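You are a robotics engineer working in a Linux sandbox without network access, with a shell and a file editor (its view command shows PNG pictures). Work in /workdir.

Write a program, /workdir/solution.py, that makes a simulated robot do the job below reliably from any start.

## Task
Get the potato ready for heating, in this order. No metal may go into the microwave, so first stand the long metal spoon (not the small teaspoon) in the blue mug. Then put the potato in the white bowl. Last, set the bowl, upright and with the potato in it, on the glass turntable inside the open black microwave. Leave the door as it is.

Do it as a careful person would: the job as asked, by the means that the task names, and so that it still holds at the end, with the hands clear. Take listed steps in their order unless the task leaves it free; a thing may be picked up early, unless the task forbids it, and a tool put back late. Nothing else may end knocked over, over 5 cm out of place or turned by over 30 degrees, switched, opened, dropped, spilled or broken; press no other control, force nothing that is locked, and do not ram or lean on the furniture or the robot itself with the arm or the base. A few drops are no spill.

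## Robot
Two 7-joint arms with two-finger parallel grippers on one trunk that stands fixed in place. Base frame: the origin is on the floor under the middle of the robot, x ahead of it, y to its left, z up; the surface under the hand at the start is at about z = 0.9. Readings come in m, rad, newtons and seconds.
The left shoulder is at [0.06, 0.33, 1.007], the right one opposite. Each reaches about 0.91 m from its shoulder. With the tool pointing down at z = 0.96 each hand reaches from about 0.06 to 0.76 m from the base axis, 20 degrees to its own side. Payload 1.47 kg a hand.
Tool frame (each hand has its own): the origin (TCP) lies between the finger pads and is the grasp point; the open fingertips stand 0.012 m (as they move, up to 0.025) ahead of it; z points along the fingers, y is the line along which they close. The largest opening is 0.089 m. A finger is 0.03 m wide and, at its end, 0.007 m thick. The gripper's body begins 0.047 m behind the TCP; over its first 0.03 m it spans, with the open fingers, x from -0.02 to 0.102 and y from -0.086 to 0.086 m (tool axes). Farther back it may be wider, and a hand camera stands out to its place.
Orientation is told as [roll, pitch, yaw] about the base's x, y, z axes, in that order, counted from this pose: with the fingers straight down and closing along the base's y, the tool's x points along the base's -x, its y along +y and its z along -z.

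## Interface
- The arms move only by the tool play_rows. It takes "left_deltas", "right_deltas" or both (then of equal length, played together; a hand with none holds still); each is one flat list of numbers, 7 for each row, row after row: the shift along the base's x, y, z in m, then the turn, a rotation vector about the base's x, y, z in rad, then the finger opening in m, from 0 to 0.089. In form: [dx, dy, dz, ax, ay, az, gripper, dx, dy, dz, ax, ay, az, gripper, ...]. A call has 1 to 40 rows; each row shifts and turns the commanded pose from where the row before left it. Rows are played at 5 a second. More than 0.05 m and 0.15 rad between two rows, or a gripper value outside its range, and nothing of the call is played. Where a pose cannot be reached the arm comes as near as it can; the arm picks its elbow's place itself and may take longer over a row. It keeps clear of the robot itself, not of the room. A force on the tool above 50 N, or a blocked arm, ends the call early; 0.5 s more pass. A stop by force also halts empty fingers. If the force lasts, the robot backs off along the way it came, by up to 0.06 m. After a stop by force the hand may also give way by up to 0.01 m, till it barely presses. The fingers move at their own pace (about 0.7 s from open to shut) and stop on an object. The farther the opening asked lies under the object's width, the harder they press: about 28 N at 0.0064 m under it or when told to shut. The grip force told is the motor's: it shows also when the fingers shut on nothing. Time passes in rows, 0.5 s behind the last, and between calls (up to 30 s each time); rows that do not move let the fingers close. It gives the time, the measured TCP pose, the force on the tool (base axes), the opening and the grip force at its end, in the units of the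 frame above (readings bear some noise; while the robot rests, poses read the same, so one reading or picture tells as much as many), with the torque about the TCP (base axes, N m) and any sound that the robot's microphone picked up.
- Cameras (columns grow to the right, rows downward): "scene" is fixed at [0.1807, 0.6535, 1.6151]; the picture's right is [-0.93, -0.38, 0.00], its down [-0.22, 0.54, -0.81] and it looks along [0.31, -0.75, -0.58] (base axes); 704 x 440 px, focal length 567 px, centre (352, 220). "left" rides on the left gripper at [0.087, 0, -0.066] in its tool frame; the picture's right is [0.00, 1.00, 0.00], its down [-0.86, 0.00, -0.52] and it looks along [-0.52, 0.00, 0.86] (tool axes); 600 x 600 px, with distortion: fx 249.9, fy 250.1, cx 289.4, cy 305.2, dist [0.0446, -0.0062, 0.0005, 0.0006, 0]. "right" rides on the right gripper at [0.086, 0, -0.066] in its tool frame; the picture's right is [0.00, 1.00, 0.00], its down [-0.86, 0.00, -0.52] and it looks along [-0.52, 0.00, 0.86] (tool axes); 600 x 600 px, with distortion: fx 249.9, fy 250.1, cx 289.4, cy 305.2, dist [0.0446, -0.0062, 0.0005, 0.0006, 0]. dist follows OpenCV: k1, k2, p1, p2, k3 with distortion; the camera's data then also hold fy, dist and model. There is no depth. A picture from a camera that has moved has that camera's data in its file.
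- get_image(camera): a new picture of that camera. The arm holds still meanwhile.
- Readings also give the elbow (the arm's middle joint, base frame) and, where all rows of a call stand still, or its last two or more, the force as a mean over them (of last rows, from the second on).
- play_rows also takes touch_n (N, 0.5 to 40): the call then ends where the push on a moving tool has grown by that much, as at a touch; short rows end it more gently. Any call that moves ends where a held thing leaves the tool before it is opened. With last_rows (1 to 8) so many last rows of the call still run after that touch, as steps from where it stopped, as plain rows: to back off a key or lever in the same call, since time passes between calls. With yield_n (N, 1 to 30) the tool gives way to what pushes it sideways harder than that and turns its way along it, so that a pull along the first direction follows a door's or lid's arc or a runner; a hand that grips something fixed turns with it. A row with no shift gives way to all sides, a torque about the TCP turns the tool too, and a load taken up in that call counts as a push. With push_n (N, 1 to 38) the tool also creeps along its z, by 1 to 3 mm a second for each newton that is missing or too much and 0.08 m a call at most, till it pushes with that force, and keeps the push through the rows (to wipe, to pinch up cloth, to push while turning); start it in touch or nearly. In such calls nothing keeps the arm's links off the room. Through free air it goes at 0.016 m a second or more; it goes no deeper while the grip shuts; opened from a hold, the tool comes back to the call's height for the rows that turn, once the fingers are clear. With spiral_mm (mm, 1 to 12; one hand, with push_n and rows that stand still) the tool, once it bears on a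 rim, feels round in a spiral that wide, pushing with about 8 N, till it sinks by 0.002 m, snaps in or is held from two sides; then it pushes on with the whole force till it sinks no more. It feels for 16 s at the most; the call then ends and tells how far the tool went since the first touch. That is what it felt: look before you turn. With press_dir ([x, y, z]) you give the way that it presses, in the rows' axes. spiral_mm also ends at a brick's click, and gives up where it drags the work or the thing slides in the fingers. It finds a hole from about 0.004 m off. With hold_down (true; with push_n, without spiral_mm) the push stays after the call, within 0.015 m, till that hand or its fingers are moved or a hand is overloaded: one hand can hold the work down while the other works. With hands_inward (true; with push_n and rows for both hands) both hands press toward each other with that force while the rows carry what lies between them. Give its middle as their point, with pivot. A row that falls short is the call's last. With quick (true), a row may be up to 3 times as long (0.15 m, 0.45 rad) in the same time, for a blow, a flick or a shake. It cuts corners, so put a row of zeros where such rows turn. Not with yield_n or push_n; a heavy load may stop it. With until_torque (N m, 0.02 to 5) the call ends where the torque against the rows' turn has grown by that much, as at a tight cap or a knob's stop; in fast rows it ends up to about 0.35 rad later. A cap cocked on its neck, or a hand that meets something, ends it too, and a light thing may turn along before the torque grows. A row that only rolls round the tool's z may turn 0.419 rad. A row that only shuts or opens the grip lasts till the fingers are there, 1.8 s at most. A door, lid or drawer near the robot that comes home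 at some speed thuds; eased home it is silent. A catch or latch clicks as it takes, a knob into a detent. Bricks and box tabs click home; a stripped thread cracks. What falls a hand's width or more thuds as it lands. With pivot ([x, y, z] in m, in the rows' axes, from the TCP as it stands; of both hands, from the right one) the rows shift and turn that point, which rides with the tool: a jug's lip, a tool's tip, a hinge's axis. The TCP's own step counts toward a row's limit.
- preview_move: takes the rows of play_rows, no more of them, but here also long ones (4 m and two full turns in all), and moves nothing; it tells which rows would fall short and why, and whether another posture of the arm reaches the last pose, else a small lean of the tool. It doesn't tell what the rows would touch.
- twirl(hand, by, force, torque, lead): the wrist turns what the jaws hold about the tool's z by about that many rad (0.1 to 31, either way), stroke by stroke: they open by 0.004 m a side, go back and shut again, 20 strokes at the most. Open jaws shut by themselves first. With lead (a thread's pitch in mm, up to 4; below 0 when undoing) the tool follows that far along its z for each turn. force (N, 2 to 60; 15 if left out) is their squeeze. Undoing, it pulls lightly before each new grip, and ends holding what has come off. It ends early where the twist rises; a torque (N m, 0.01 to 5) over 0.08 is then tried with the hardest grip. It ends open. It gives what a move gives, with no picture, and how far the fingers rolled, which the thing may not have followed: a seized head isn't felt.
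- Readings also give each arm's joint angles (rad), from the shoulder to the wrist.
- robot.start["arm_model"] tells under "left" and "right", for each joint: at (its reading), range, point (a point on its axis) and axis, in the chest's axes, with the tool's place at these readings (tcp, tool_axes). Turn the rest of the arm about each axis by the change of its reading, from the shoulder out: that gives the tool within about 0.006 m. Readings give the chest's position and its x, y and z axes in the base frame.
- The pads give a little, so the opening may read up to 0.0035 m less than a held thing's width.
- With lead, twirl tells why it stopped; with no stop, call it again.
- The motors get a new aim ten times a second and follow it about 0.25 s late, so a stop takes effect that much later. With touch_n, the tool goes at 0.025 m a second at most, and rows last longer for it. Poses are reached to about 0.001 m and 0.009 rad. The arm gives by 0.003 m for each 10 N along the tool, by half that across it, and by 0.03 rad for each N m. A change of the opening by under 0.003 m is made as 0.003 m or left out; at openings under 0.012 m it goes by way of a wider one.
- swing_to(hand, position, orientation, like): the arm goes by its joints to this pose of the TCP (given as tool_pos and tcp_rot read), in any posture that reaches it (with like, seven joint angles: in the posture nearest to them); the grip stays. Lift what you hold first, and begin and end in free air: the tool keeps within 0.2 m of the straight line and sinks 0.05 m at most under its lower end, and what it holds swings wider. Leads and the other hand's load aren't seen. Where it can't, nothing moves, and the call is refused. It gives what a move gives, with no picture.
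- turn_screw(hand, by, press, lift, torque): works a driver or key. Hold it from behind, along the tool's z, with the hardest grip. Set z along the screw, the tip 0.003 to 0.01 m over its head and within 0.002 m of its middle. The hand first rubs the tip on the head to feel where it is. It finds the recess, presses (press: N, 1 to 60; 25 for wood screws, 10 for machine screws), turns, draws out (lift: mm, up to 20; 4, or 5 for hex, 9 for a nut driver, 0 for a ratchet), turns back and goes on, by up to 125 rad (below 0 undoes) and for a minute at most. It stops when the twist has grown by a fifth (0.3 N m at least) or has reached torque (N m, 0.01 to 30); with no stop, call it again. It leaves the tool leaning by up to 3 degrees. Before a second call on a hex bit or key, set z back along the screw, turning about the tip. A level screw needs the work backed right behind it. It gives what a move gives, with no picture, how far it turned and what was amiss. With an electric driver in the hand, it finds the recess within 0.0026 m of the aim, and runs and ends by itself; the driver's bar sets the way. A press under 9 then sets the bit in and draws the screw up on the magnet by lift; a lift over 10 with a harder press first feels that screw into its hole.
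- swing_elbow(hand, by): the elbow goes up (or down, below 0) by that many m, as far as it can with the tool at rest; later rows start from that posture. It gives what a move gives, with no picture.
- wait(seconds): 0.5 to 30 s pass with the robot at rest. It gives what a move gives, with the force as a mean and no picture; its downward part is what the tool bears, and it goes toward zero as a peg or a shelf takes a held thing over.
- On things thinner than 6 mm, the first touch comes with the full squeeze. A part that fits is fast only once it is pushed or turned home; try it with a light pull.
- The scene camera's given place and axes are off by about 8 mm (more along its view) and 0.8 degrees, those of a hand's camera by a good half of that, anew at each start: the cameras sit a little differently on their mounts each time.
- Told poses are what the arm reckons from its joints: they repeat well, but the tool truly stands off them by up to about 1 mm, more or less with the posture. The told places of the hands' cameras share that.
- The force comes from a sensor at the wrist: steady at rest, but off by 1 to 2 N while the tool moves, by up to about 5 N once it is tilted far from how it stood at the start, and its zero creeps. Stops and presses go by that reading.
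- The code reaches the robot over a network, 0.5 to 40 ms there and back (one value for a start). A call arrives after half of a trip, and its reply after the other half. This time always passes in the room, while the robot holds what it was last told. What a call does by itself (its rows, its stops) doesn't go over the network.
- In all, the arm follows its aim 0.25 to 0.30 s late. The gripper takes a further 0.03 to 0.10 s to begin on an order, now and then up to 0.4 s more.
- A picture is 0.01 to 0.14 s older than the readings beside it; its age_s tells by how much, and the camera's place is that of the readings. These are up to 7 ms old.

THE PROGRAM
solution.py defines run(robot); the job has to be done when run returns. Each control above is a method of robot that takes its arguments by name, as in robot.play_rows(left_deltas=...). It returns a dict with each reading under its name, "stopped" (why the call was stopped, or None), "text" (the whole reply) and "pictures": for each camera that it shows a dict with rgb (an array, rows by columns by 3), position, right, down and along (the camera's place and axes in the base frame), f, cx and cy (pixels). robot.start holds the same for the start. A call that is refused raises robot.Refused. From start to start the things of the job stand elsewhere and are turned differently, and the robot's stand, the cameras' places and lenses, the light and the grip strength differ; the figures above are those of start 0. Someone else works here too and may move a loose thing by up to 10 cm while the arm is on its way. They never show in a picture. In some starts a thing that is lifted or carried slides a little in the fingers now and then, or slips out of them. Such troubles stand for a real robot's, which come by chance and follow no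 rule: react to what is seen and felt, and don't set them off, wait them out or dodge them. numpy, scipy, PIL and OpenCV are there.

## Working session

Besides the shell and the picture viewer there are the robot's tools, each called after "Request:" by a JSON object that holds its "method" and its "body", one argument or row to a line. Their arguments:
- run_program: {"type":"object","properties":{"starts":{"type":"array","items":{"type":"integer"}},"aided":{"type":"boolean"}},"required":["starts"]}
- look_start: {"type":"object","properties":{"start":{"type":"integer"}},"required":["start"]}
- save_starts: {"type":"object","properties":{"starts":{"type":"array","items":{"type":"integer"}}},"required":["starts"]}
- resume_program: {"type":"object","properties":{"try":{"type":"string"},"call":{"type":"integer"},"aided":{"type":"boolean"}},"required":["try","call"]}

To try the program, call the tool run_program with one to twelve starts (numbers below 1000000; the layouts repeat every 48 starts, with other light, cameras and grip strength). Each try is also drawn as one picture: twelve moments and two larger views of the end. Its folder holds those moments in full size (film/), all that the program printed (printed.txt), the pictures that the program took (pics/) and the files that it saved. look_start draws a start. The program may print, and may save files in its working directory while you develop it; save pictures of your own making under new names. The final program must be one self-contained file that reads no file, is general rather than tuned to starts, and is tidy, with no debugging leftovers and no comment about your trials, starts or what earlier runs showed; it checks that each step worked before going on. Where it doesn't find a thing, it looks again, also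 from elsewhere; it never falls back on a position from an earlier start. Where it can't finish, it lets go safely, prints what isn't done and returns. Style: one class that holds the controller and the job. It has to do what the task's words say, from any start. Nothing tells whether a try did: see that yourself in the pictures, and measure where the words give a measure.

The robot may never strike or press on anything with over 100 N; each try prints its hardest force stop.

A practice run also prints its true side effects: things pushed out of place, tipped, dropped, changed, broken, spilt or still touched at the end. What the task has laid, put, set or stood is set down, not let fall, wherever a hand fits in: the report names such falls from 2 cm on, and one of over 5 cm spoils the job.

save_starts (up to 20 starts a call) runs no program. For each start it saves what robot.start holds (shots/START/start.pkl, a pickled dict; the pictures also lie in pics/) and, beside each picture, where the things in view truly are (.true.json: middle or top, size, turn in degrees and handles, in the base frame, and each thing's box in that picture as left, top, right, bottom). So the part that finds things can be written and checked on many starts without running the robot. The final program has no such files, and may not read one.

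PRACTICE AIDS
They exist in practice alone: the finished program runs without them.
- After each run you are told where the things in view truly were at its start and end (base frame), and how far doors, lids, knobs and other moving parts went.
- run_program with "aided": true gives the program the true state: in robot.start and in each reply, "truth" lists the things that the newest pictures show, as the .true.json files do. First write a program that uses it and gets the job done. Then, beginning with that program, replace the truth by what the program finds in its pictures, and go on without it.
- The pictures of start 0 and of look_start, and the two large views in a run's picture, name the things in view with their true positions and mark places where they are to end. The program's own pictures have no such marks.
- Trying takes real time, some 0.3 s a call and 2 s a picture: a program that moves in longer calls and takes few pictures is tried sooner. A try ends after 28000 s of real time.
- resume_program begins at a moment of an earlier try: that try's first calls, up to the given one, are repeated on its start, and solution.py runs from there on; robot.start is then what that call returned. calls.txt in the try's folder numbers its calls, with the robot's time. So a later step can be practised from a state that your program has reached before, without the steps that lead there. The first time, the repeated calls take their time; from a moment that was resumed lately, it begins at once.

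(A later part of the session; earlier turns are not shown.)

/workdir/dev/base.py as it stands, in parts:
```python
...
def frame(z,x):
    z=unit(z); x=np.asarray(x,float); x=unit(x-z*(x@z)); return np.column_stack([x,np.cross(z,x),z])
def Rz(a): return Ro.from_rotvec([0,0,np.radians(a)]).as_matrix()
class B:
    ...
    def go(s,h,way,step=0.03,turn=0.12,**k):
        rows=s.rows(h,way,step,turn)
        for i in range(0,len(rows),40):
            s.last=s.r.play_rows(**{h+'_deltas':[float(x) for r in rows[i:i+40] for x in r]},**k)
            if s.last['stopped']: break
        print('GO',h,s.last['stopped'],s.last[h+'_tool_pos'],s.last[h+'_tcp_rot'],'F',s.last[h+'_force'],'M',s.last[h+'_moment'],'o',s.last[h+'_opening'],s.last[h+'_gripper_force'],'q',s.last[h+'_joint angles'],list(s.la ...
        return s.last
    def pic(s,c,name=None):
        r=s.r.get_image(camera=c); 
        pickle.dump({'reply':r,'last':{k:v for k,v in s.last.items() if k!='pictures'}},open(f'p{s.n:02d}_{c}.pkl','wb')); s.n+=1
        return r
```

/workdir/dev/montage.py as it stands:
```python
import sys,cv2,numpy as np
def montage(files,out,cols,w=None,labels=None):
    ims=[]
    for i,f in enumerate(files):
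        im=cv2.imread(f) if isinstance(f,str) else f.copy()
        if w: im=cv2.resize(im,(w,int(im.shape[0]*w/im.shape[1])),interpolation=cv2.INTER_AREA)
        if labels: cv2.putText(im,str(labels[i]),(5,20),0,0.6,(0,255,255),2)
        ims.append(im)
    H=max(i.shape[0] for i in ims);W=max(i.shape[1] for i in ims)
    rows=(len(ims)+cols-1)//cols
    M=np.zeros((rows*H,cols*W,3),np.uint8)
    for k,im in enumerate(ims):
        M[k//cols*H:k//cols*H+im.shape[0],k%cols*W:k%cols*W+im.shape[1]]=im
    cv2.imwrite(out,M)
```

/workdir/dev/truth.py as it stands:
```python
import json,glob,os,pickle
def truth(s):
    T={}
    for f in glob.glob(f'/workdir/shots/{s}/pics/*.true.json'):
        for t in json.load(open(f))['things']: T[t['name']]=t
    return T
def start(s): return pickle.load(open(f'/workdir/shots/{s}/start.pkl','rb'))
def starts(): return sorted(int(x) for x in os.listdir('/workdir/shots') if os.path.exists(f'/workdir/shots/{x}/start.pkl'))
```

View /workdir/runs/004_start0/film.png

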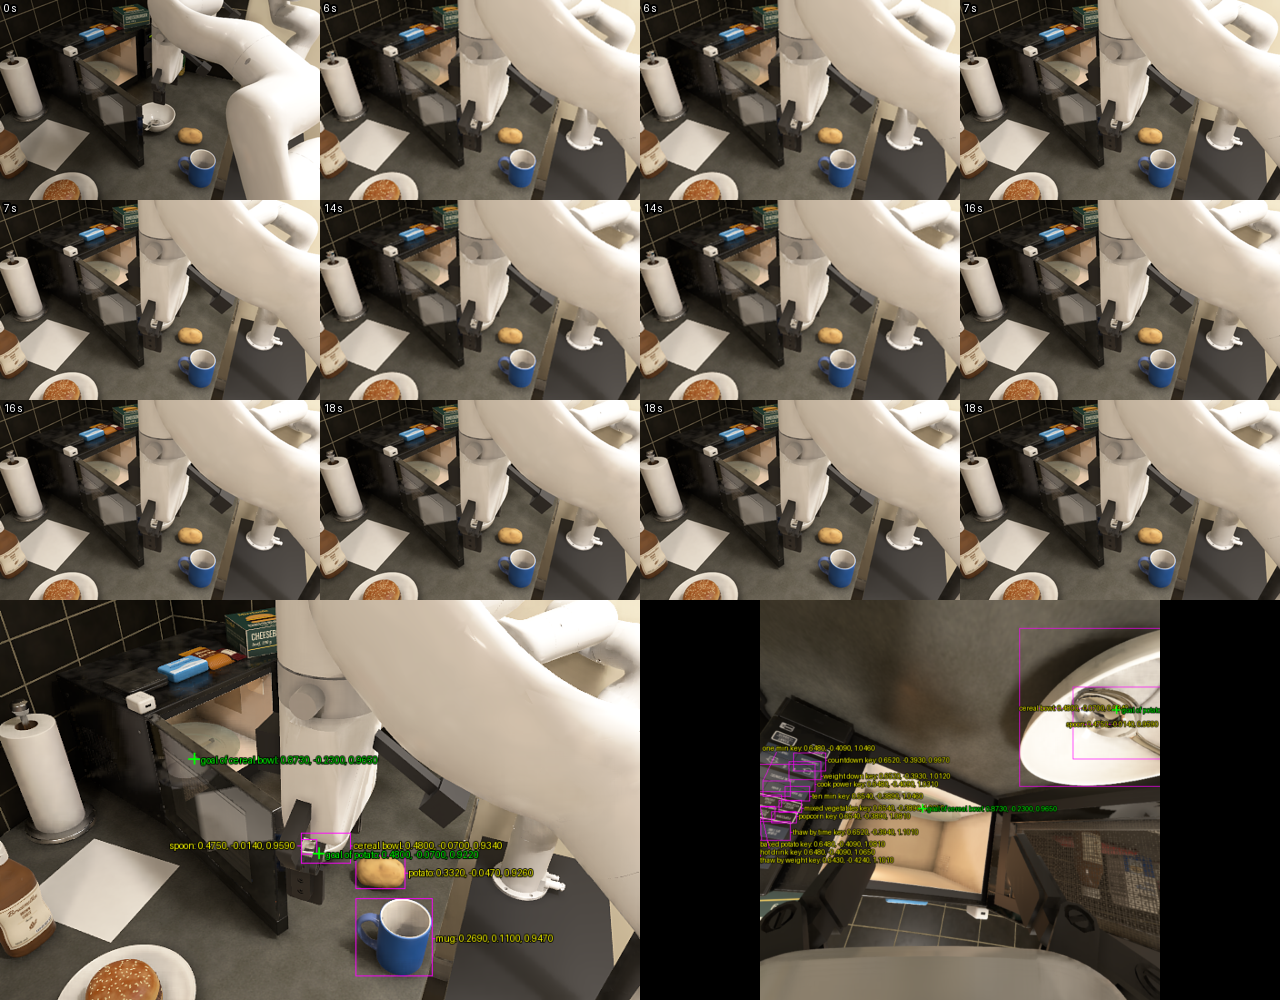

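```bash
cd /workdir; ls runs/ runs/004_start0 runs/004_start0/*/; head -c 3500 runs/004_start0/printed.txt; cat runs/004_start0/calls.txt | cut -c1-200
```

```text
runs/:
004_start0

runs/004_start0:
calls.txt
film
film.png
p00_right.pkl
p01_right.pkl
p02_right.pkl
p03_right.pkl
p04_scene.pkl
p05_left.pkl
p06_right.pkl
p07_right.pkl
p08_right.pkl
p09_right.pkl
p10_right.pkl
p11_scene.pkl
p12_right.pkl
p13_scene.pkl
pics
printed.txt
solution.py

runs/004_start0/film/:
00_0s.png
01_6s.png
02_6s.png
03_7s.png
04_7s.png
05_14s.png
06_14s.png
07_16s.png
08_16s.png
09_18s.png
10_18s.png
11_18s.png

runs/004_start0/pics/:
000_left.json
000_left.png
000_right.json
000_right.png
000_scene.json
000_scene.png
002_right.json
002_right.png
004_right.json
004_right.png
007_right.json
007_right.png
009_right.json
009_right.png
010_scene.json
010_scene.png
011_left.json
011_left.png
013_right.json
013_right.png
015_right.json
015_right.png
017_right.json
017_right.png
020_right.json
020_right.png
022_right.json
022_right.png
023_scene.json
023_scene.png
025_right.json
025_right.png
026_scene.json
026_scene.png
GO left None [0.2999, 0.3301, 1.2996] [-0.001, 0.0, -0.002] F [0.0, -0.1, 0.0] M [0.0, -0.01, 0.0] o 0.0887 0.1 q [0.787, -0.52, -0.368, 1.428, -0.22, 2.192, -2.81] []
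time: 2.2
left_tool_pos: [0.2999, 0.3301, 1.2996]
left_tcp_rot: [-0.001, 0.0, -0.002]
left_force: [0.0, -0.1, 0.0]
left_moment: [0.0, -0.01, 0.0]
left_opening: 0.0887
left_gripper_force: 0.1
left_joint angles: [0.787, -0.52, -0.368, 1.428, -0.22, 2.192, -2.81]
left_elbow: [0.001, 0.416, 1.2859]
right_tool_pos: [0.3528, -0.1704, 1.2686]
right_tcp_rot: [0.0, 0.0, -0.002]
right_force: [0.2, -0.2, -0.1]
right_moment: [0.03, 0.02, 0.0]
right_opening: 0.0887
right_gripper_force: 0.1
right_joint angles: [1.093, -0.288, -0.419, 1.398, -0.127, 2.005, -2.505]
right_elbow: [0.0621, -0.373, 1.3021]
left joints allow a turn about the tool's z of: [1.222, -6.283]
chest position: [0.0, -0.0001, 1.0071]
chest axes: [[1.0, 0.0, -0.0001], [0.0, 1.0, 0.0002], [0.0001, -0.0002, 1.0]]
dict_keys(['stopped', 'text', 'time', 'left_tool_pos', 'left_tcp_rot', 'left_force', 'left_moment', 'left_opening', 'left_gripper_force', 'left_joint angles', 'left_elbow', 'right_tool_pos', 'right_tcp_rot', 'right_force', 'right_moment', 'right_opening', 'right_gripper_force', 'right_joint angles', 'right_elbow', "left joints allow a turn about the tool's z of", 'chest position', 'chest axes', 'truth', 'pictures'])
taken
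dict_keys(['stopped', 'text', 'taken', 'truth', 'pictures'])
GO right None [0.5002, -0.15, 1.1493] [-0.005, 0.004, -0.274] F [0.3, 0.5, 0.2] M [-0.06, 0.04, 0.02] o 0.0887 0.0 q [0.953, 0.045, -0.585, 1.47, 0.023, 1.639, -2.498] []
GO right None [0.5803, -0.1597, 1.1208] [0.007, -0.524, -0.286] F [0.1, 0.4, 0.0] M [-0.06, 0.0, -0.04] o 0.0887 0.0 q [0.963, -0.091, -0.504, 1.85, -0.457, 1.009, -2.229] []
GO right None [0.5994, -0.1609, 1.0798] [0.003, -0.967, -0.285] F [0.1, 0.1, 0.3] M [0.0, 0.02, -0.04] o 0.0887 0.0 q [0.871, -0.134, -0.403, 2.157, -1.225, 0.679, -1.562] []
GO right None [0.6002, -0.2392, 1.08] [-0.007, -0.96, -0.267] F [0.4, 0.2, 0.0] M [-0.02, 0.04, -0.05] o 0.0887 0.0 q [0.838, -0.251, -0.545, 2.257, -1.297, 0.572, -1.653] []
GO right stopped in row 6 (right hand): the arm was blocked (forearm on something outside); the commanded pose is now the measured one [0.5002, -0.2381, 1.1062] [-0.009, -0.909, -0.264] F [0.1, 0.2, -0.1] M [-0.01, -0.02, -0.03] o 0.0887 0.0 q [0.857, -0.627, -0.377, 2.463, -1.169, 0.859, -1.766] []
GO right stopped in row 2 (right hand): the arm was blocked (forearm on something outside); the commanded pose is now the measured one [0.4992, -0.2351, 1.1043] [-0.038, -0.894, -0.203] F [0.1, -0.3, 0.0] M [0.02, 0.0, 0.01] o 0.0887 0.2 q [0.794, -0.614, -0.335, 2.47, -1.121, 0.81, -1.838] []
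GO right stopped in row 4 (right hand): the arm was blocked (forearm on something outside); the commanded pose is now the measured one [0.4958, -0.2251, 1.1054] [-0.155, -0.826, 0.038] F [0.1, 0.2, 0.1] M [-0.03, 0.0, -0.04] o 0.0887 0.1 q [0.784, -0.62, -0.335, 2.459, -1.002, 0.77, -2.101] []
GO right stopped in row 4 (right hand): the arm was blocked (forearm on something outside); the commanded pose is now the measured one [0.4903, -0.2012, 1.0977] [-0.25, -0.702, 0.327] F [0.0, 0.9, 0.2] M [-0.09, 0.0, -0.1] o 0.0887 0.1 q [0.834, -0.6, -0.367, 2.433, -0.838, 0.756, -2.44] []
GO right stopped in row 3 (right hand): the arm was blocked (forearm on something outside); the commanded pose is now the measured one [0.4876, -0.1983, 1.0949] [-0.253, -0.688, 0.394] F [0.11 2.2 s play_rows
2 2.2 s get_image
3 4.3 s play_rows
4 4.3 s get_image
5 5.8 s play_rows
6 5.8 s get_image
7 7.2 s play_rows
8 7.2 s get_image
9 7.2 s get_image
10 7.2 s get_image
11 8.4 s play_rows
12 8.4 s get_image
13 10.0 s play_rows
14 10.0 s get_image
15 12.0 s play_rows
16 12.0 s get_image
17 14.2 s play_rows
18 14.2 s get_image
19 16.3 s play_rows
20 16.3 s get_image
21 16.3 s get_image
22 18.1 s play_rows
23 18.1 s get_image
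24 18.1 s get_image
```

```bash
cd /workdir/dev; cat > kin.py <<'E'
import numpy as np
from scipy.spatial.transform import Rotation as Ro
def rot(a,t):
    K=np.array([[0,-a[2],a[1]],[a[2],0,-a[0]],[-a[1],a[0],0]])
    return np.eye(3)+np.sin(t)*K+(1-np.cos(t))*K@K
class Arm:
    def __init__(s,start,h):
        m=start['arm_model'][h]
        s.at=np.array(m['at']); s.range=np.array(m['range']); c=np.array(start['chest position'])
        s.pt=np.array(m['point'])+c; s.ax=np.array(m['axis']); s.ax/=np.linalg.norm(s.ax,axis=1)[:,None]
        s.tcp=np.array(m['tcp'])+c; s.R=np.array(m['tool_axes']).T
    def fk(s,q):
        R=np.eye(3);t=np.zeros(3);P=[];A=[]
        for i in range(7):
            P.append(R@s.pt[i]+t);A.append(R@s.ax[i])
            Ri=rot(s.ax[i],q[i]-s.at[i])
            t=t+R@(s.pt[i]-Ri@s.pt[i]); R=R@Ri
        return R@s.tcp+t,R@s.R,np.array(P),np.array(A)
    def ik(s,p,R,q,it=100):
        q=np.array(q,float)
        for _ in range(it):
            p0,R0,P,A=s.fk(q)
            e=np.r_[p-p0,0.3*Ro.from_matrix(R@R0.T).as_rotvec()]
            if np.linalg.norm(e)<1e-4: return q,True
            J=np.vstack([np.cross(A,p0-P).T,0.3*A.T])
            d=J.T@np.linalg.solve(J@J.T+1e-4*np.eye(6),e)
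            d*=min(1,0.3/np.abs(d).max())
            q=np.clip(q+d,s.range[:,0]+.02,s.range[:,1]-.02)
        return q,False
E
python3 -c "
from truth import *; from kin import *; from montage import *
np.set_printoptions(precision=3,suppress=True,linewidth=200)
a=Arm(start(0),'right')
for q in ([0]*7,[0.838, -0.251, -0.545, 2.257, -1.297, 0.572, -1.653],[0.857, -0.627, -0.377, 2.463, -1.169, 0.859, -1.766],[0.784, -0.62, -0.335, 2.459, -1.002, 0.77, -2.101],[0.798, -0.604, -0.351, 2.45, -0.777, 0.71, -2.548]):
    p,R,P,A=a.fk(q); print(p);print(np.c_[P,A]);print(R)
montage([f'../runs/004_start0/pics/{n}.png' for n in ('004_right','007_right','009_right','013_right','011_left','023_scene')],'/tmp/a.png',3)
"
```

```text
[-0.041 -0.33   1.889]
[[ 0.06  -0.33   1.007  0.     0.     1.   ]
 [ 0.06  -0.33   1.007  0.     1.     0.   ]
 [ 0.06  -0.33   1.3   -0.    -0.     1.   ]
 [ 0.112 -0.33   1.3    0.     1.     0.   ]
 [ 0.035 -0.33   1.643 -0.    -0.     1.   ]
 [ 0.035 -0.33   1.643  0.     1.     0.   ]
 [-0.041 -0.33   1.74   0.    -0.     1.   ]]
[[-1. -0.  0.]
 [ 0. -1. -0.]
 [ 0. -0.  1.]]
[ 0.6  -0.24  1.08]
[[ 0.06  -0.33   1.007  0.     0.     1.   ]
 [ 0.06  -0.33   1.007 -0.743  0.669  0.   ]
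 [ 0.011 -0.384  1.291 -0.166 -0.185  0.969]
 [ 0.061 -0.37   1.302 -0.3    0.945  0.129]
 [ 0.382 -0.257  1.217  0.832  0.325 -0.449]
 [ 0.382 -0.257  1.217 -0.53   0.229 -0.816]
 [ 0.482 -0.206  1.166  0.787 -0.224 -0.574]]
[[-0.554  0.269  0.787]
 [ 0.151  0.963 -0.224]
 [-0.819 -0.005 -0.574]]
[ 0.5   -0.239  1.106]
[[ 0.06  -0.33   1.007  0.     0.     1.   ]
 [ 0.06  -0.33   1.007 -0.756  0.655  0.   ]
 [-0.053 -0.46   1.244 -0.384 -0.443  0.81 ]
 [-0.012 -0.443  1.273 -0.508  0.834  0.216]
 [ 0.284 -0.256  1.247  0.783  0.551 -0.288]
 [ 0.284 -0.256  1.247 -0.529  0.347 -0.774]
 [ 0.386 -0.207  1.198  0.759 -0.215 -0.615]]
[[-0.593  0.27   0.759]
 [ 0.164  0.963 -0.215]
 [-0.789 -0.003 -0.615]]
[ 0.495 -0.225  1.106]
[[ 0.06  -0.33   1.007  0.     0.     1.   ]
 [ 0.06  -0.33   1.007 -0.706  0.708  0.   ]
 [-0.061 -0.45   1.246 -0.411 -0.41   0.814]
 [-0.02  -0.434  1.274 -0.477  0.858  0.191]
 [ 0.284 -0.259  1.249  0.809  0.514 -0.285]
 [ 0.284 -0.259  1.249 -0.546  0.477 -0.688]
 [ 0.386 -0.206  1.206  0.732 -0.127 -0.669]]
[[-0.677  0.075  0.732]
 [-0.028  0.991 -0.127]
 [-0.736 -0.107 -0.669]]
[ 0.488 -0.198  1.096]
[[ 0.06  -0.33   1.007  0.     0.     1.   ]
 [ 0.06  -0.33   1.007 -0.716  0.698  0.   ]
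 [-0.056 -0.449  1.248 -0.397 -0.407  0.823]
 [-0.015 -0.433  1.276 -0.475  0.858  0.195]
 [ 0.289 -0.258  1.248  0.807  0.513 -0.294]
 [ 0.289 -0.258  1.248 -0.585  0.625 -0.517]
 [ 0.388 -0.199  1.207  0.665  0.005 -0.747]]
[[-0.712 -0.226  0.665]
 [-0.298  0.955  0.005]
 [-0.636 -0.194 -0.747]]
```

View /tmp/a.png

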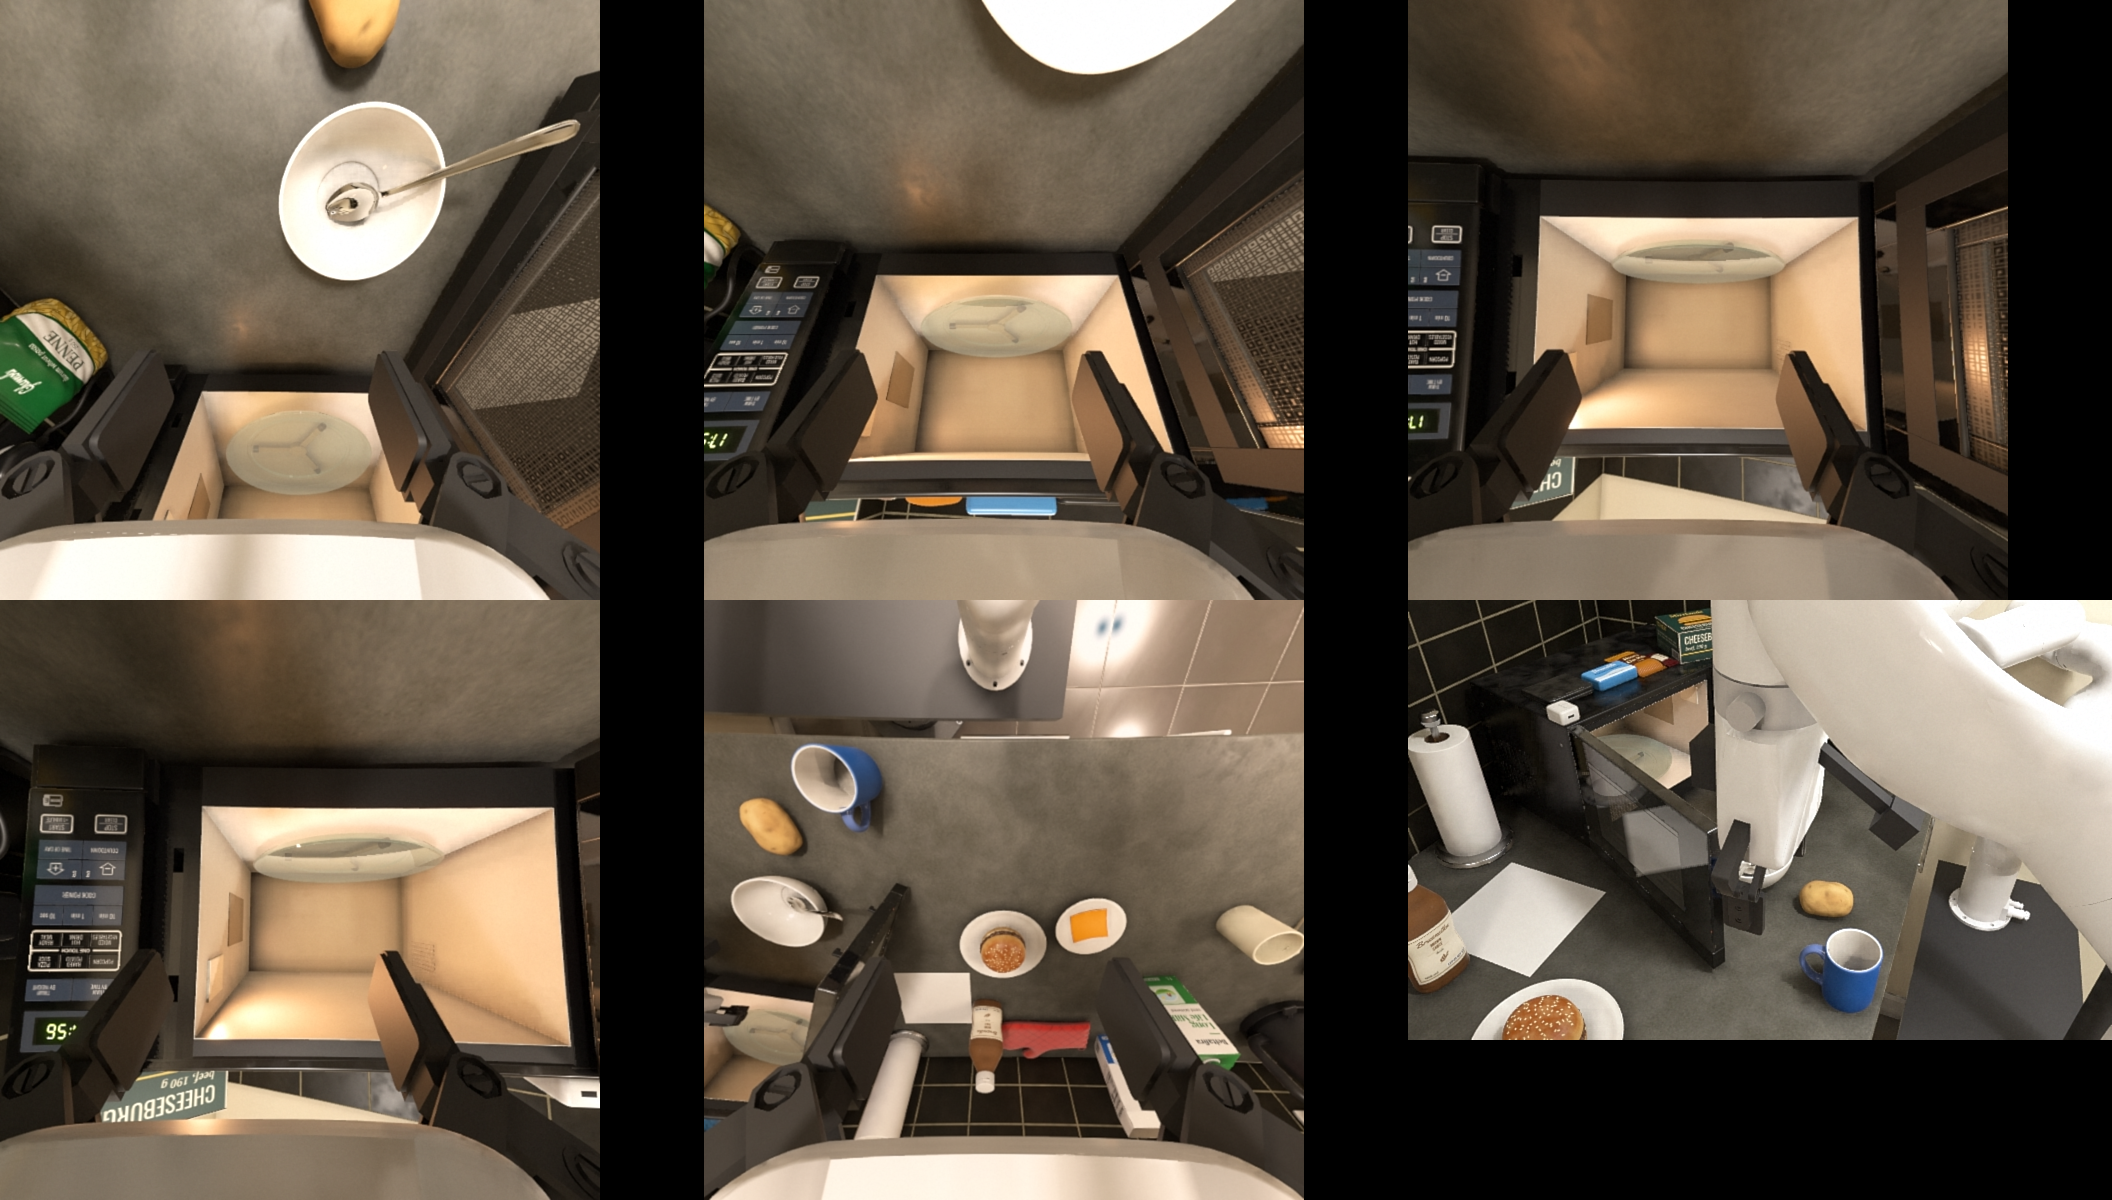

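```bash
cd /workdir/dev; cat > cam.py <<'E'
import numpy as np, cv2, json
class Cam:
    def __init__(s,d,rgb=None):
        s.p=np.array(d['position'],float); s.R=np.column_stack([d['right'],d['down'],d['along']]).astype(float)
        s.K=np.array([[d['f'],0,d['cx']],[0,d.get('fy',d['f']),d['cy']],[0,0,1.]]); s.dist=np.array(d.get('dist',[0]*5),float)
        s.rgb=d['rgb'] if rgb is None else rgb
    @staticmethod
    def load(f):
        return Cam(json.load(open(f+'.json')),cv2.imread(f+'.png')[:,:,::-1].copy())
    def rays(s,uv):
        n=cv2.undistortPoints(np.array(uv,float).reshape(-1,1,2),s.K,s.dist).reshape(-1,2)
        d=np.c_[n,np.ones(len(n))]@s.R.T
        return d/np.linalg.norm(d,axis=1)[:,None]
    def onz(s,uv,z):
        d=s.rays(uv); return s.p+d*((z-s.p[2])/d[:,2])[:,None]
    def proj(s,X):
        c=(np.array(X,float).reshape(-1,3)-s.p)@s.R
        return cv2.projectPoints(c,np.zeros(3),np.zeros(3),s.K,s.dist)[0].reshape(-1,2)
def tri(obs):
    A=np.zeros((3,3));b=np.zeros(3);L=[]
    for c,uv in obs:
        d=c.rays(uv)[0];M=np.eye(3)-np.outer(d,d);A+=M;b+=M@c.p;L.append((M,c.p))
    X=np.linalg.solve(A,b); return X,max(np.linalg.norm(M@(X-p)) for M,p in L)
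E
python3 -c "
from cam import *
from truth import *
np.set_printoptions(precision=3,suppress=True,linewidth=200)
D='../runs/004_start0/pics/'
c4,c7,c9,c13=[Cam.load(D+n+'_right') for n in('004','007','009','013')]
a=np.radians(-16); M=np.array([[np.cos(a),np.sin(a),0],[-np.sin(a),np.cos(a),0],[0,0,1]]); O=np.array([0.873,-0.23,0])
def show(n,o):
    X,e=tri(o); print(n,X,M@(X-O),round(e,4))
show('BR',[(c4,(205,392)),(c7,(875-704,276)),(c9,(1540-1408,217)),(c13,(202,807-600))])
show('BL',[(c7,(1116-704,276)),(c9,(1858-1408,218)),(c13,(554,808-600))])
show('TR',[(c9,(1567-1408,429)),(c13,(194,1038-600))][1:]+[(c13,(194,1038-600))]) if 0 else 0
def onf(c,uv,x):
    d=M@c.rays(uv)[0];p=M@(c.p-O); return p+d*(x-p[0])/d[0]
X=M@(tri([(c4,(205,392)),(c7,(875-704,276)),(c9,(1540-1408,217)),(c13,(202,807-600))])[0]-O)
for uv in [(194,438),(570,448),(202,207),(554,208),(300,466),(400,168),(160,300),(35,300)]: print(uv,onf(c13,uv,X[0]))
show('back BR',[(c7,(929-704,350)),(c9,(1626-1408,277)),(c13,(251,874-600))])
show('back TR',[(c9,(1625-1408,368)),(c13,(250,970-600))])
for s in (0,1,5,10,21):
  c=Cam(start(s)['pictures']['right']); print(s,truth(s)['microwave cavity']['top'])
  if s==0: print(c.onz([(2,84),(50,200),(85,275)],0.9))
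  if s==5: print(c.onz([(59*1.5,136*1.5),(100*1.5,235*1.5),(390*1.5,135*1.5)],0.9))
  if s==10: print(c.onz([(35*1.5,128*1.5),(80*1.5,232*1.5),(390*1.5,131*1.5)],0.9))
"
python3 -c "
from montage import *
import cv2
D='../runs/004_start0/'
a=cv2.imread(D+'pics/023_scene.png')[0:360,290:560]; b=cv2.imread('../shots/2/pics/000_scene.png')[0:360,480:704]; c=cv2.imread('../shots/17/pics/000_scene.png')[0:360,330:600]; d=cv2.imread('../shots/15/pics/000_scene.png')[0:220,0:480]
montage([cv2.resize(x,None,fx=2.2,fy=2.2,interpolation=cv2.INTER_CUBIC) for x in (a,b,c)],'/tmp/a.png',3)
"
```

```text
BR [ 0.687 -0.343  0.947] [-0.148 -0.16   0.947] 0.0026
BL [ 0.772 -0.052  0.948] [-0.147  0.143  0.948] 0.0013
(194, 438) [-0.148 -0.161  1.142]
(570, 448) [-0.148  0.14   1.146]
(202, 207) [-0.148 -0.161  0.946]
(554, 208) [-0.148  0.142  0.948]
(300, 466) [-0.148 -0.074  1.164]
(400, 168) [-0.148  0.014  0.911]
(160, 300) [-0.148 -0.194  1.029]
(35, 300) [-0.148 -0.295  1.029]
back BR [ 0.946 -0.413  0.955] [ 0.12  -0.156  0.955] 0.0026
back TR [ 0.961 -0.421  1.142] [ 0.137 -0.159  1.142] 0.0013
0 [0.873, -0.23, 0.965]
[[ 0.199 -0.537  0.9  ]
 [ 0.335 -0.547  0.9  ]
 [ 0.463 -0.549  0.9  ]]
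1 [0.923, -0.23, 0.965]
5 [0.923, -0.18, 0.965]
[[ 0.252 -0.487  0.9  ]
 [ 0.555 -0.482  0.9  ]
 [ 0.254  0.27   0.9  ]]
10 [0.923, -0.33, 0.965]
[[ 0.241 -0.652  0.9  ]
 [ 0.557 -0.66   0.9  ]
 [ 0.251  0.173  0.9  ]]
21 [0.923, -0.33, 0.965]
```

View /tmp/a.png

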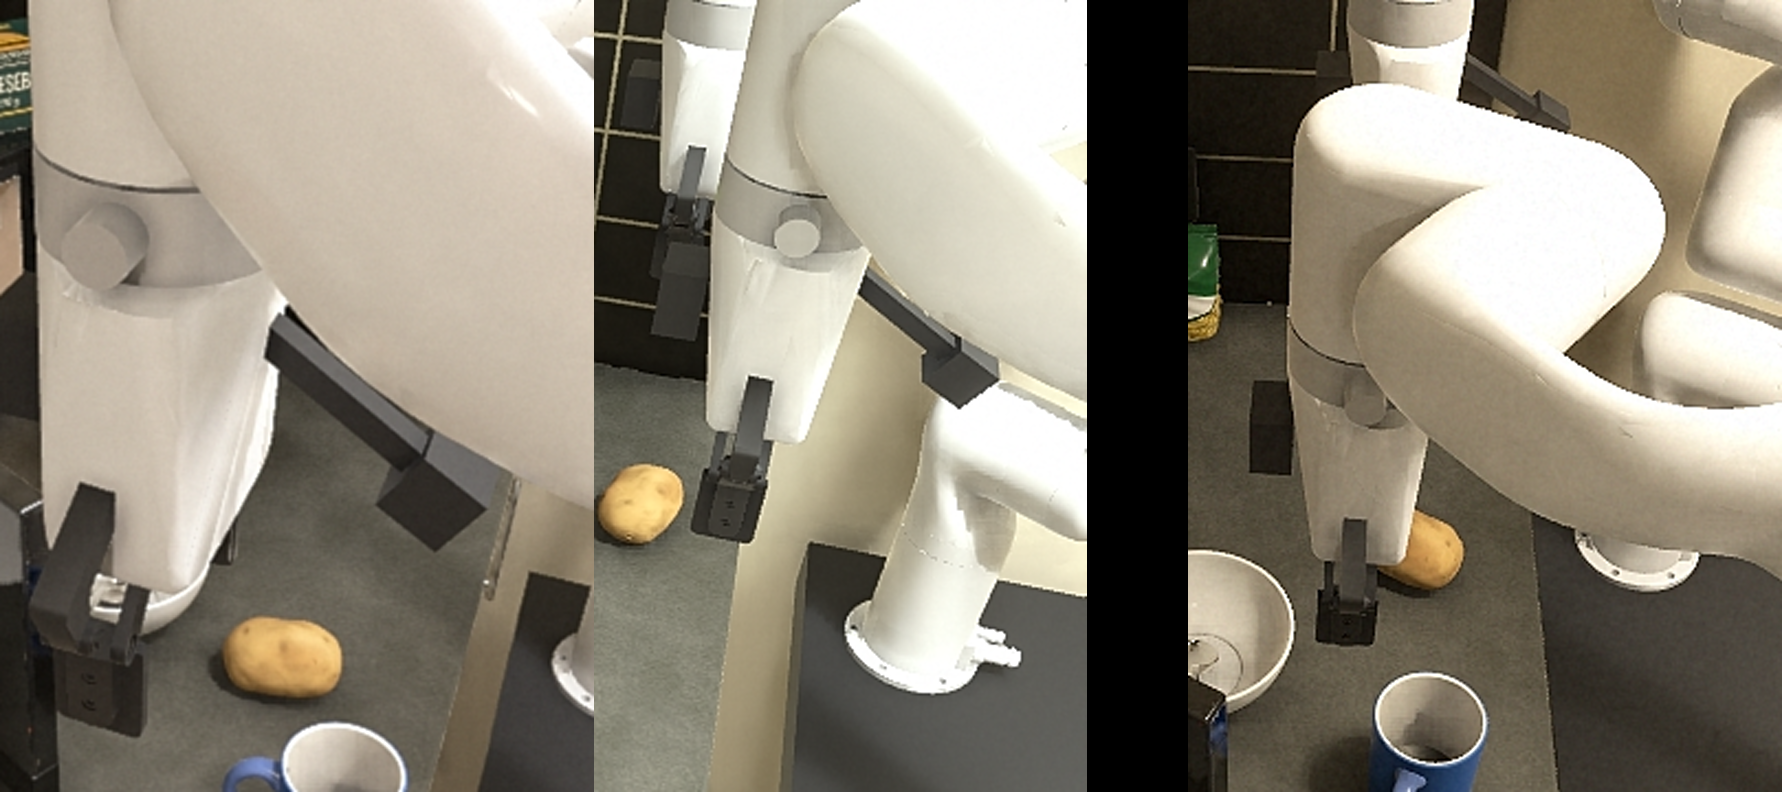

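```bash
cd /workdir; cat dev/base.py dev/kin.py > solution.py; cat >> solution.py <<'E'
def euler(R): return [float(x) for x in Ro.from_matrix(R@R0.T).as_euler('xyz')]
def run(robot):
    b=B(robot)
    def T(t,yaw): 
        t=np.radians(t); return Rz(yaw)@frame([np.sin(t),0,-np.cos(t)],[-np.cos(t),0,-np.sin(t)])
    r=robot.preview_move(right_deltas=[0.1,0,0,0,0,0,0.089]); print(r)
    b.go('left',[([0.33,0.14,1.25],T(0,0)),([0.33,0.12,1.25],T(50,-90))])
    b.go('right',[([0.33,-0.12,1.2],T(0,0))]); b.pic('left'); b.pic('scene')
    b.go('right',[(None,None,0.004)]*5); b.pic('left')
    b.go('right',[([0.33,-0.12,1.2],T(0,90))]); b.pic('left')
    b.go('right',[(None,None,0.089)]*5); b.pic('left')
    b.go('left',[([0.33,0.25,1.3],T(0,0)),([0.3,0.42,1.3],T(0,0))]); b.pic('scene')
    b.go('right',[([0.44,-0.02,1.12],T(0,90))]); b.pic('right'); b.pic('scene')
    b.go('right',[([0.44,-0.02,1.06],T(0,99))]); b.pic('right')
    b.go('right',[([0.44,-0.12,1.08],T(0,90)),([0.46,-0.15,1.0],T(40,70))]); b.pic('right'); b.pic('scene')
    b.go('right',[([0.46,-0.12,1.03],T(40,40))]); b.pic('right')
    b.go('right',[([0.46,-0.10,1.12],T(30,0))]); b.pic('right');b.pic('scene')
    r=robot.swing_elbow(hand='right',by=0.03); print(r['text'])
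    q=r['right_joint angles']
    a=Arm(robot.start,'right')
    q2,ok=a.ik(np.array([0.4,-0.12,1.2]),T(0,0),np.array(q)+[-0.5,0,0.5,0,0,0,0]); print(q2,ok)
    r=robot.swing_to(hand='right',position=[0.4,-0.12,1.2],orientation=euler(T(0,0)),like=[float(x) for x in q2]); print(r['text']); b.last=r
    for k in range(3): b.go('right',[(None,None)]*10)
    for k in range(3):
        b.go('right',[([0.5,-0.12,1.2],None)]); b.go('right',[([0.4,-0.12,1.2],None)])
E
```

```text
(no output)
```

Request:
{"method": "run_program", "body": {
  "starts": [12],
  "aided": true
}}

```text
start 12: the program ran to its end; ended at 44 s after 37 calls; force stops 0; side effects: none; picture: runs/005_start12/film.png
truly, at the start (base frame, m): spoon middle [0.525, -0.014, 0.959], turned -81.0 degrees; mug middle [0.303, 0.101, 0.947], turned 144.0 degrees; potato middle [0.394, -0.293, 0.926], turned -169.0 degrees; cereal bowl middle [0.53, -0.07, 0.934], turned -90.0 degrees; microwave cavity top [0.923, -0.23, 0.965], turned -106.0 degrees; microwave door middle [0.661, 0.062, 1.042], turned to 100.0 degrees (shut 0.0, open 100.0); thaw by time key middle [0.702, -0.393, 1.101], slid to -0.0 (shut 0.0, open 0.001)
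truly, at the end (base frame, m): spoon middle [0.525, -0.014, 0.959], turned -81.0 degrees; mug middle [0.303, 0.101, 0.947], turned 144.0 degrees; potato middle [0.394, -0.293, 0.926], turned -169.0 degrees; cereal bowl middle [0.53, -0.07, 0.934], turned -90.0 degrees; microwave cavity top [0.923, -0.23, 0.965], turned -106.0 degrees; microwave door middle [0.661, 0.062, 1.042], turned to 100.0 degrees (shut 0.0, open 100.0); thaw by time key middle [0.702, -0.393, 1.101], slid to -0.0 (shut 0.0, open 0.001); popcorn key middle [0.704, -0.389, 1.081], slid to -0.0 (shut 0.0, open 0.001); mixed vegetables key middle [0.704, -0.389, 1.065], slid to -0.0 (shut 0.0, open 0.001); baked potato key middle [0.698, -0.409, 1.081], slid to -0.0 (shut 0.0, open 0.001); ten min key middle [0.704, -0.388, 1.046], slid to -0.0 (shut 0.0, open 0.001); thaw by weight key middle [0.694, -0.424, 1.101], slid to -0.0 (shut 0.0, open 0.001); hot drink key middle [0.698, -0.409, 1.065], slid to -0.0 (shut 0.0, open 0.001); pizza key middle [0.692, -0.429, 1.081], slid to -0.0 (shut 0.0, open 0.001); one min key middle [0.698, -0.409, 1.046], slid to -0.0 (shut 0.0, open 0.001); ready meal key middle [0.692, -0.429, 1.065], slid to -0.0 (shut 0.0, open 0.001)
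truly, parts that move: microwave door turns from 0 (shut) to 100 (open) degrees: 100 at the start, 100 to 100 on the way, 100 at the end; thaw by time key slides from 0 (shut) to 1 (open) mm: -0 at the start, -0 to -0 on the way, -0 at the end; popcorn key slides from 0 (shut) to 1 (open) mm: -0 at the start, -0 to -0 on the way, -0 at the end; mixed vegetables key slides from 0 (shut) to 1 (open) mm: -0 at the start, -0 to -0 on the way, -0 at the end; ten min key slides from 0 (shut) to 1 (open) mm: -0 at the start, -0 to -0 on the way, -0 at the end; baked potato key slides from 0 (shut) to 1 (open) mm: -0 at the start, -0 to -0 on the way, -0 at the end; hot drink key slides from 0 (shut) to 1 (open) mm: -0 at the start, -0 to -0 on the way, -0 at the end; weight down key slides from 0 (shut) to 1 (open) mm: -0 at the start, -0 to -0 on the way, -0 at the end
red one
[ 2.51397089 -0.92118597 -0.88903076  1.45902745 -0.84809001  2.1725279
 -1.83874463] True
time: 28.3
left_tool_pos: [0.3004, 0.4197, 1.3008]
left_tcp_rot: [0.002, 0.002, -0.002]
left_force: [-0.2, 0.2, -0.1]
left_moment: [-0.04, -0.02, 0.01]
left_opening: 0.0887
left_gripper_force: 0.1
left_joint angles: [1.803, -0.923, -0.438, 1.255, -0.771, 2.635, -2.321]
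left_elbow: [0.1292, 0.5252, 1.2211]
right_tool_pos: [0.3999, -0.1199, 1.2002]
right_tcp_rot: [-0.002, 0.002, -0.002]
right_force: [-0.1, -0.1, -0.1]
right_moment: [0.02, -0.01, 0.01]
right_opening: 0.0883
right_gripper_force: 0.0
right_joint angles: [2.466, -0.871, -0.92, 1.464, -0.799, 2.131, -1.876]
right_elbow: [0.2449, -0.4251, 1.2201]
the right upper arm leant on something, up to 20 N
chest position: [0.0, 0.0001, 1.007]
chest axes: [[1.0, -0.0001, 0.0], [0.0001, 1.0, 0.0], [0.0, 0.0, 1.0]]
hardest press of base, trunk or arm so far: 37 N
stops so far: 3
GO right None [0.4001, -0.1199, 1.1999] [-0.002, 0.002, 0.002] F [0.0, 0.0, 0.1] M [0.01, 0.0, 0.01] o 0.0883 0.1 q [2.466, -0.874, -0.92, 1.464, -0.801, 2.131, -1.878] []
GO right None [0.4001, -0.1199, 1.1999] [-0.002, 0.002, 0.002] F [0.0, 0.2, 0.0] M [-0.02, 0.01, 0.01] o 0.0883 0.1 q [2.466, -0.874, -0.92, 1.464, -0.801, 2.131, -1.878] []
GO right None [0.4001, -0.1199, 1.1999] [-0.002, 0.002, 0.002] F [-0.2, -0.1, 0.0] M [0.02, -0.02, 0.01] o 0.0883 0.1 q [2.466, -0.874, -0.92, 1.464, -0.801, 2.131, -1.878] []
GO right None [0.4999, -0.1192, 1.2001] [0.0, 0.005, 0.004] F [-0.2, 0.4, -0.4] M [-0.04, -0.02, 0.01] o 0.0883 0.1 q [2.726, -0.82, -1.204, 1.075, -0.96, 2.161, -2.149] []
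GO right None [0.3998, -0.1211, 1.2001] [-0.002, -0.002, 0.002] F [0.3, -0.7, -0.1] M [0.09, 0.04, 0.0] o 0.0883 0.1 q [2.459, -0.873, -0.916, 1.47, -0.799, 2.129, -1.88] []
GO right None [0.5003, -0.1192, 1.2007] [-0.002, 0.005, 0.004] F [-0.8, -0.3, 0.1] M [0.05, -0.1, 0.0] o 0.0887 0.0 q [2.721, -0.801, -1.232, 1.072, -0.934, 2.147, -2.161] []
GO right None [0.3997, -0.1203, 1.1994] [0.0, -0.002, 0.002] F [0.0, -0.4, 0.1] M [0.06, 0.01, 0.0] o 0.0887 0.0 q [2.457, -0.871, -0.918, 1.471, -0.798, 2.124, -1.881] []
GO right None [0.4997, -0.1195, 1.2001] [0.0, 0.005, 0.004] F [-0.5, 0.4, 0.3] M [-0.04, -0.06, 0.01] o 0.0887 0.0 q [2.712, -0.801, -1.232, 1.08, -0.929, 2.143, -2.161] []
GO right None [0.4006, -0.1207, 1.1997] [-0.002, -0.001, 0.002] F [-0.2, -0.4, 0.3] M [0.05, -0.04, 0.0] o 0.0883 0.1 q [2.45, -0.862, -0.925, 1.47, -0.792, 2.119, -1.888] []
```

```bash
cd /workdir; cut -c1-420 runs/005_start12/printed.txt | head -48; ls runs/005_start12/pics; cd dev; python3 -c "
from montage import *
import glob
F=sorted(glob.glob('../runs/005_start12/pics/*.png'))[3:]
montage([f for f in F if 'scene' not in f],'/tmp/a.png',3,None,[f[-14:] for f in F if 'scene' not in f])
"
```

```text
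{'stopped': None, 'text': 'every row is in reach', 'every row is in reach': '', 'truth': [{'name': 'spoon', 'centre': [0.525, -0.014, 0.959], 'size': [0.189, 0.039, 0.018], 'yaw': -81.0, 'tilt': 33, 'foot_top_z': [0.9, 1.018], 'handles': [[0.521, 0.008, 0.973]]}, {'name': 'mug', 'centre': [0.303, 0.101, 0.947], 'size': [0.116, 0.078, 0.095], 'yaw': 144.0, 'tilt': 0, 'foot_top_z': [0.9, 0.995], 'handles': [[0.26, 0.13
GO left None [0.33, 0.1206, 1.25] [-0.002, -0.874, -1.569] F [0.3, -0.8, 0.1] M [0.09, 0.01, -0.02] o 0.0887 0.2 q [2.445, -1.648, -0.407, 2.051, -0.956, 1.712, -3.06] []
GO right None [0.3303, -0.1203, 1.1999] [-0.002, 0.001, 0.002] F [-0.1, 0.1, -0.2] M [-0.02, -0.02, 0.0] o 0.0887 0.1 q [1.323, -0.412, -0.456, 1.71, -0.182, 1.805, -2.285] []
GO right None [0.3305, -0.1204, 1.1998] [0.0, 0.001, 0.002] F [-0.3, 0.0, -0.2] M [0.0, -0.05, 0.01] o 0.004 0.1 q [1.323, -0.414, -0.456, 1.712, -0.182, 1.803, -2.285] []
GO right None [0.3304, -0.1204, 1.2] [0.0, -0.001, 1.571] F [-0.2, 0.1, 0.0] M [0.0, -0.02, 0.01] o 0.004 0.0 q [2.677, -1.121, -0.658, 1.6, -0.88, 2.342, -3.061] []
GO right None [0.3305, -0.1202, 1.1998] [0.0, 0.0, 1.571] F [-0.2, 0.1, 0.0] M [-0.02, -0.03, 0.0] o 0.0883 0.1 q [2.676, -1.119, -0.661, 1.6, -0.878, 2.34, -3.063] []
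GO left None [0.3004, 0.4195, 1.3009] [-0.002, 0.0, -0.004] F [-0.2, -0.3, 0.0] M [0.04, -0.02, 0.01] o 0.0887 0.0 q [1.805, -0.925, -0.438, 1.255, -0.771, 2.634, -2.32] []
GO right None [0.3963, -0.0598, 1.1503] [0.0, -0.003, 1.562] F [-0.2, -0.3, 0.0] M [0.04, -0.04, 0.0] o 0.0883 0.1 q [3.056, -1.375, -0.607, 1.501, -1.328, 2.524, -3.058] []
GO right None [0.3961, -0.0589, 1.1461] [-0.002, -0.002, 1.571] F [-0.1, 0.0, -0.1] M [0.01, -0.01, 0.0] o 0.0883 0.1 q [3.053, -1.384, -0.613, 1.517, -1.328, 2.517, -3.063] []
GO right None [0.4093, -0.0794, 1.1239] [0.005, -0.002, 1.563] F [0.1, 0.2, 0.2] M [-0.04, 0.0, 0.01] o 0.0883 0.0 q [3.06, -1.506, -0.536, 1.592, -1.401, 2.597, -3.06] []
GO right stopped in row 8 (right hand): the arm was blocked (upper arm on something outside); the commanded pose is now the measured one [0.4385, -0.1006, 1.0695] [-0.084, -0.398, 1.095] F [0.2, 0.1, 0.4] M [-0.03, 0.05, 0.01] o 0.0883 0.2 q [2.532, -1.714, -0.702, 2.154, -1.454, 2.044, -2.747] []
GO right stopped in row 3 (right hand): the arm was blocked (upper arm on something outside); the commanded pose is now the measured one [0.4393, -0.0993, 1.0694] [-0.079, -0.408, 1.033] F [0.5, 0.4, -0.9] M [-0.02, 0.04, 0.01] o 0.0883 0.0 q [2.559, -1.73, -0.686, 2.162, -1.487, 2.07, -2.684] []
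time: 26.6
left_tool_pos: [0.3005, 0.42, 1.3007]
left_tcp_rot: [0.0, 0.002, -0.003]
left_force: [0.0, 0.1, 0.1]
left_moment: [-0.02, 0.0, 0.01]
left_opening: 0.0887
left_gripper_force: 0.1
left_joint angles: [1.805, -0.923, -0.438, 1.255, -0.771, 2.635, -2.321]
left_elbow: [0.129, 0.524, 1.2211]
right_tool_pos: [0.4378, -0.0967, 1.07]
right_tcp_rot: [-0.077, -0.408, 1.037]
right_force: [0.2, 0.2, 0.5]
right_moment: [-0.05, 0.05, 0.01]
right_opening: 0.0883
right_gripper_force: 0.0
right_joint angles: [2.531, -1.702, -0.71, 2.162, -1.461, 2.028, -2.686]
right_elbow: [0.322, -0.472, 1.008]
right hand out of reach, approached as far as the arm can: row 1
the right forearm leant on something, up to 33 N
chest position: [0.0, 0.0005, 1.007]
chest axes: [[1.0, 0.0, 0.0001], [0.0, 1.0, -0.0004], [-0.0001, 0.0004, 1.0]]
hardest press of base, trunk or arm so far: 37 N
stops so far: 3
stopped (right hand): the arm was blocked (upper arm on something outside); the commanded pose is now the measured one
[ 2.51397089 -0.92118597 -0.88903076  1.45902745 -0.84809001  2.1725279
 -1.83874463] True
time: 28.3
left_tool_pos: [0.3004, 0.4197, 1.3008]
left_tcp_rot: [0.002, 0.002, -0.002]
left_force: [-0.2, 0.2, -0.1]
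left_moment: [-0.04, -0.02, 0.01]
left_opening: 0.0887
left_gripper_force: 0.1
left_joint angles: [1.803, -0.923, -0.438, 1.255, -0.771, 2.635, -2.321]
left_elbow: [0.1292, 0.5252, 1.2211]
right_tool_pos: [0.3999, -0.1199, 1.2002]
000_left.json
000_left.png
000_right.json
000_right.png
000_scene.json
000_scene.png
005_left.json
005_left.png
006_scene.json
006_scene.png
008_left.json
008_left.png
011_left.json
011_left.png
013_left.json
013_left.png
016_scene.json
016_scene.png
018_right.json
018_right.png
019_scene.json
019_scene.png
021_right.json
021_right.png
023_right.json
023_right.png
024_scene.json
024_scene.png
026_right.json
026_right.png
028_right.json
028_right.png
029_scene.json
029_scene.png
```

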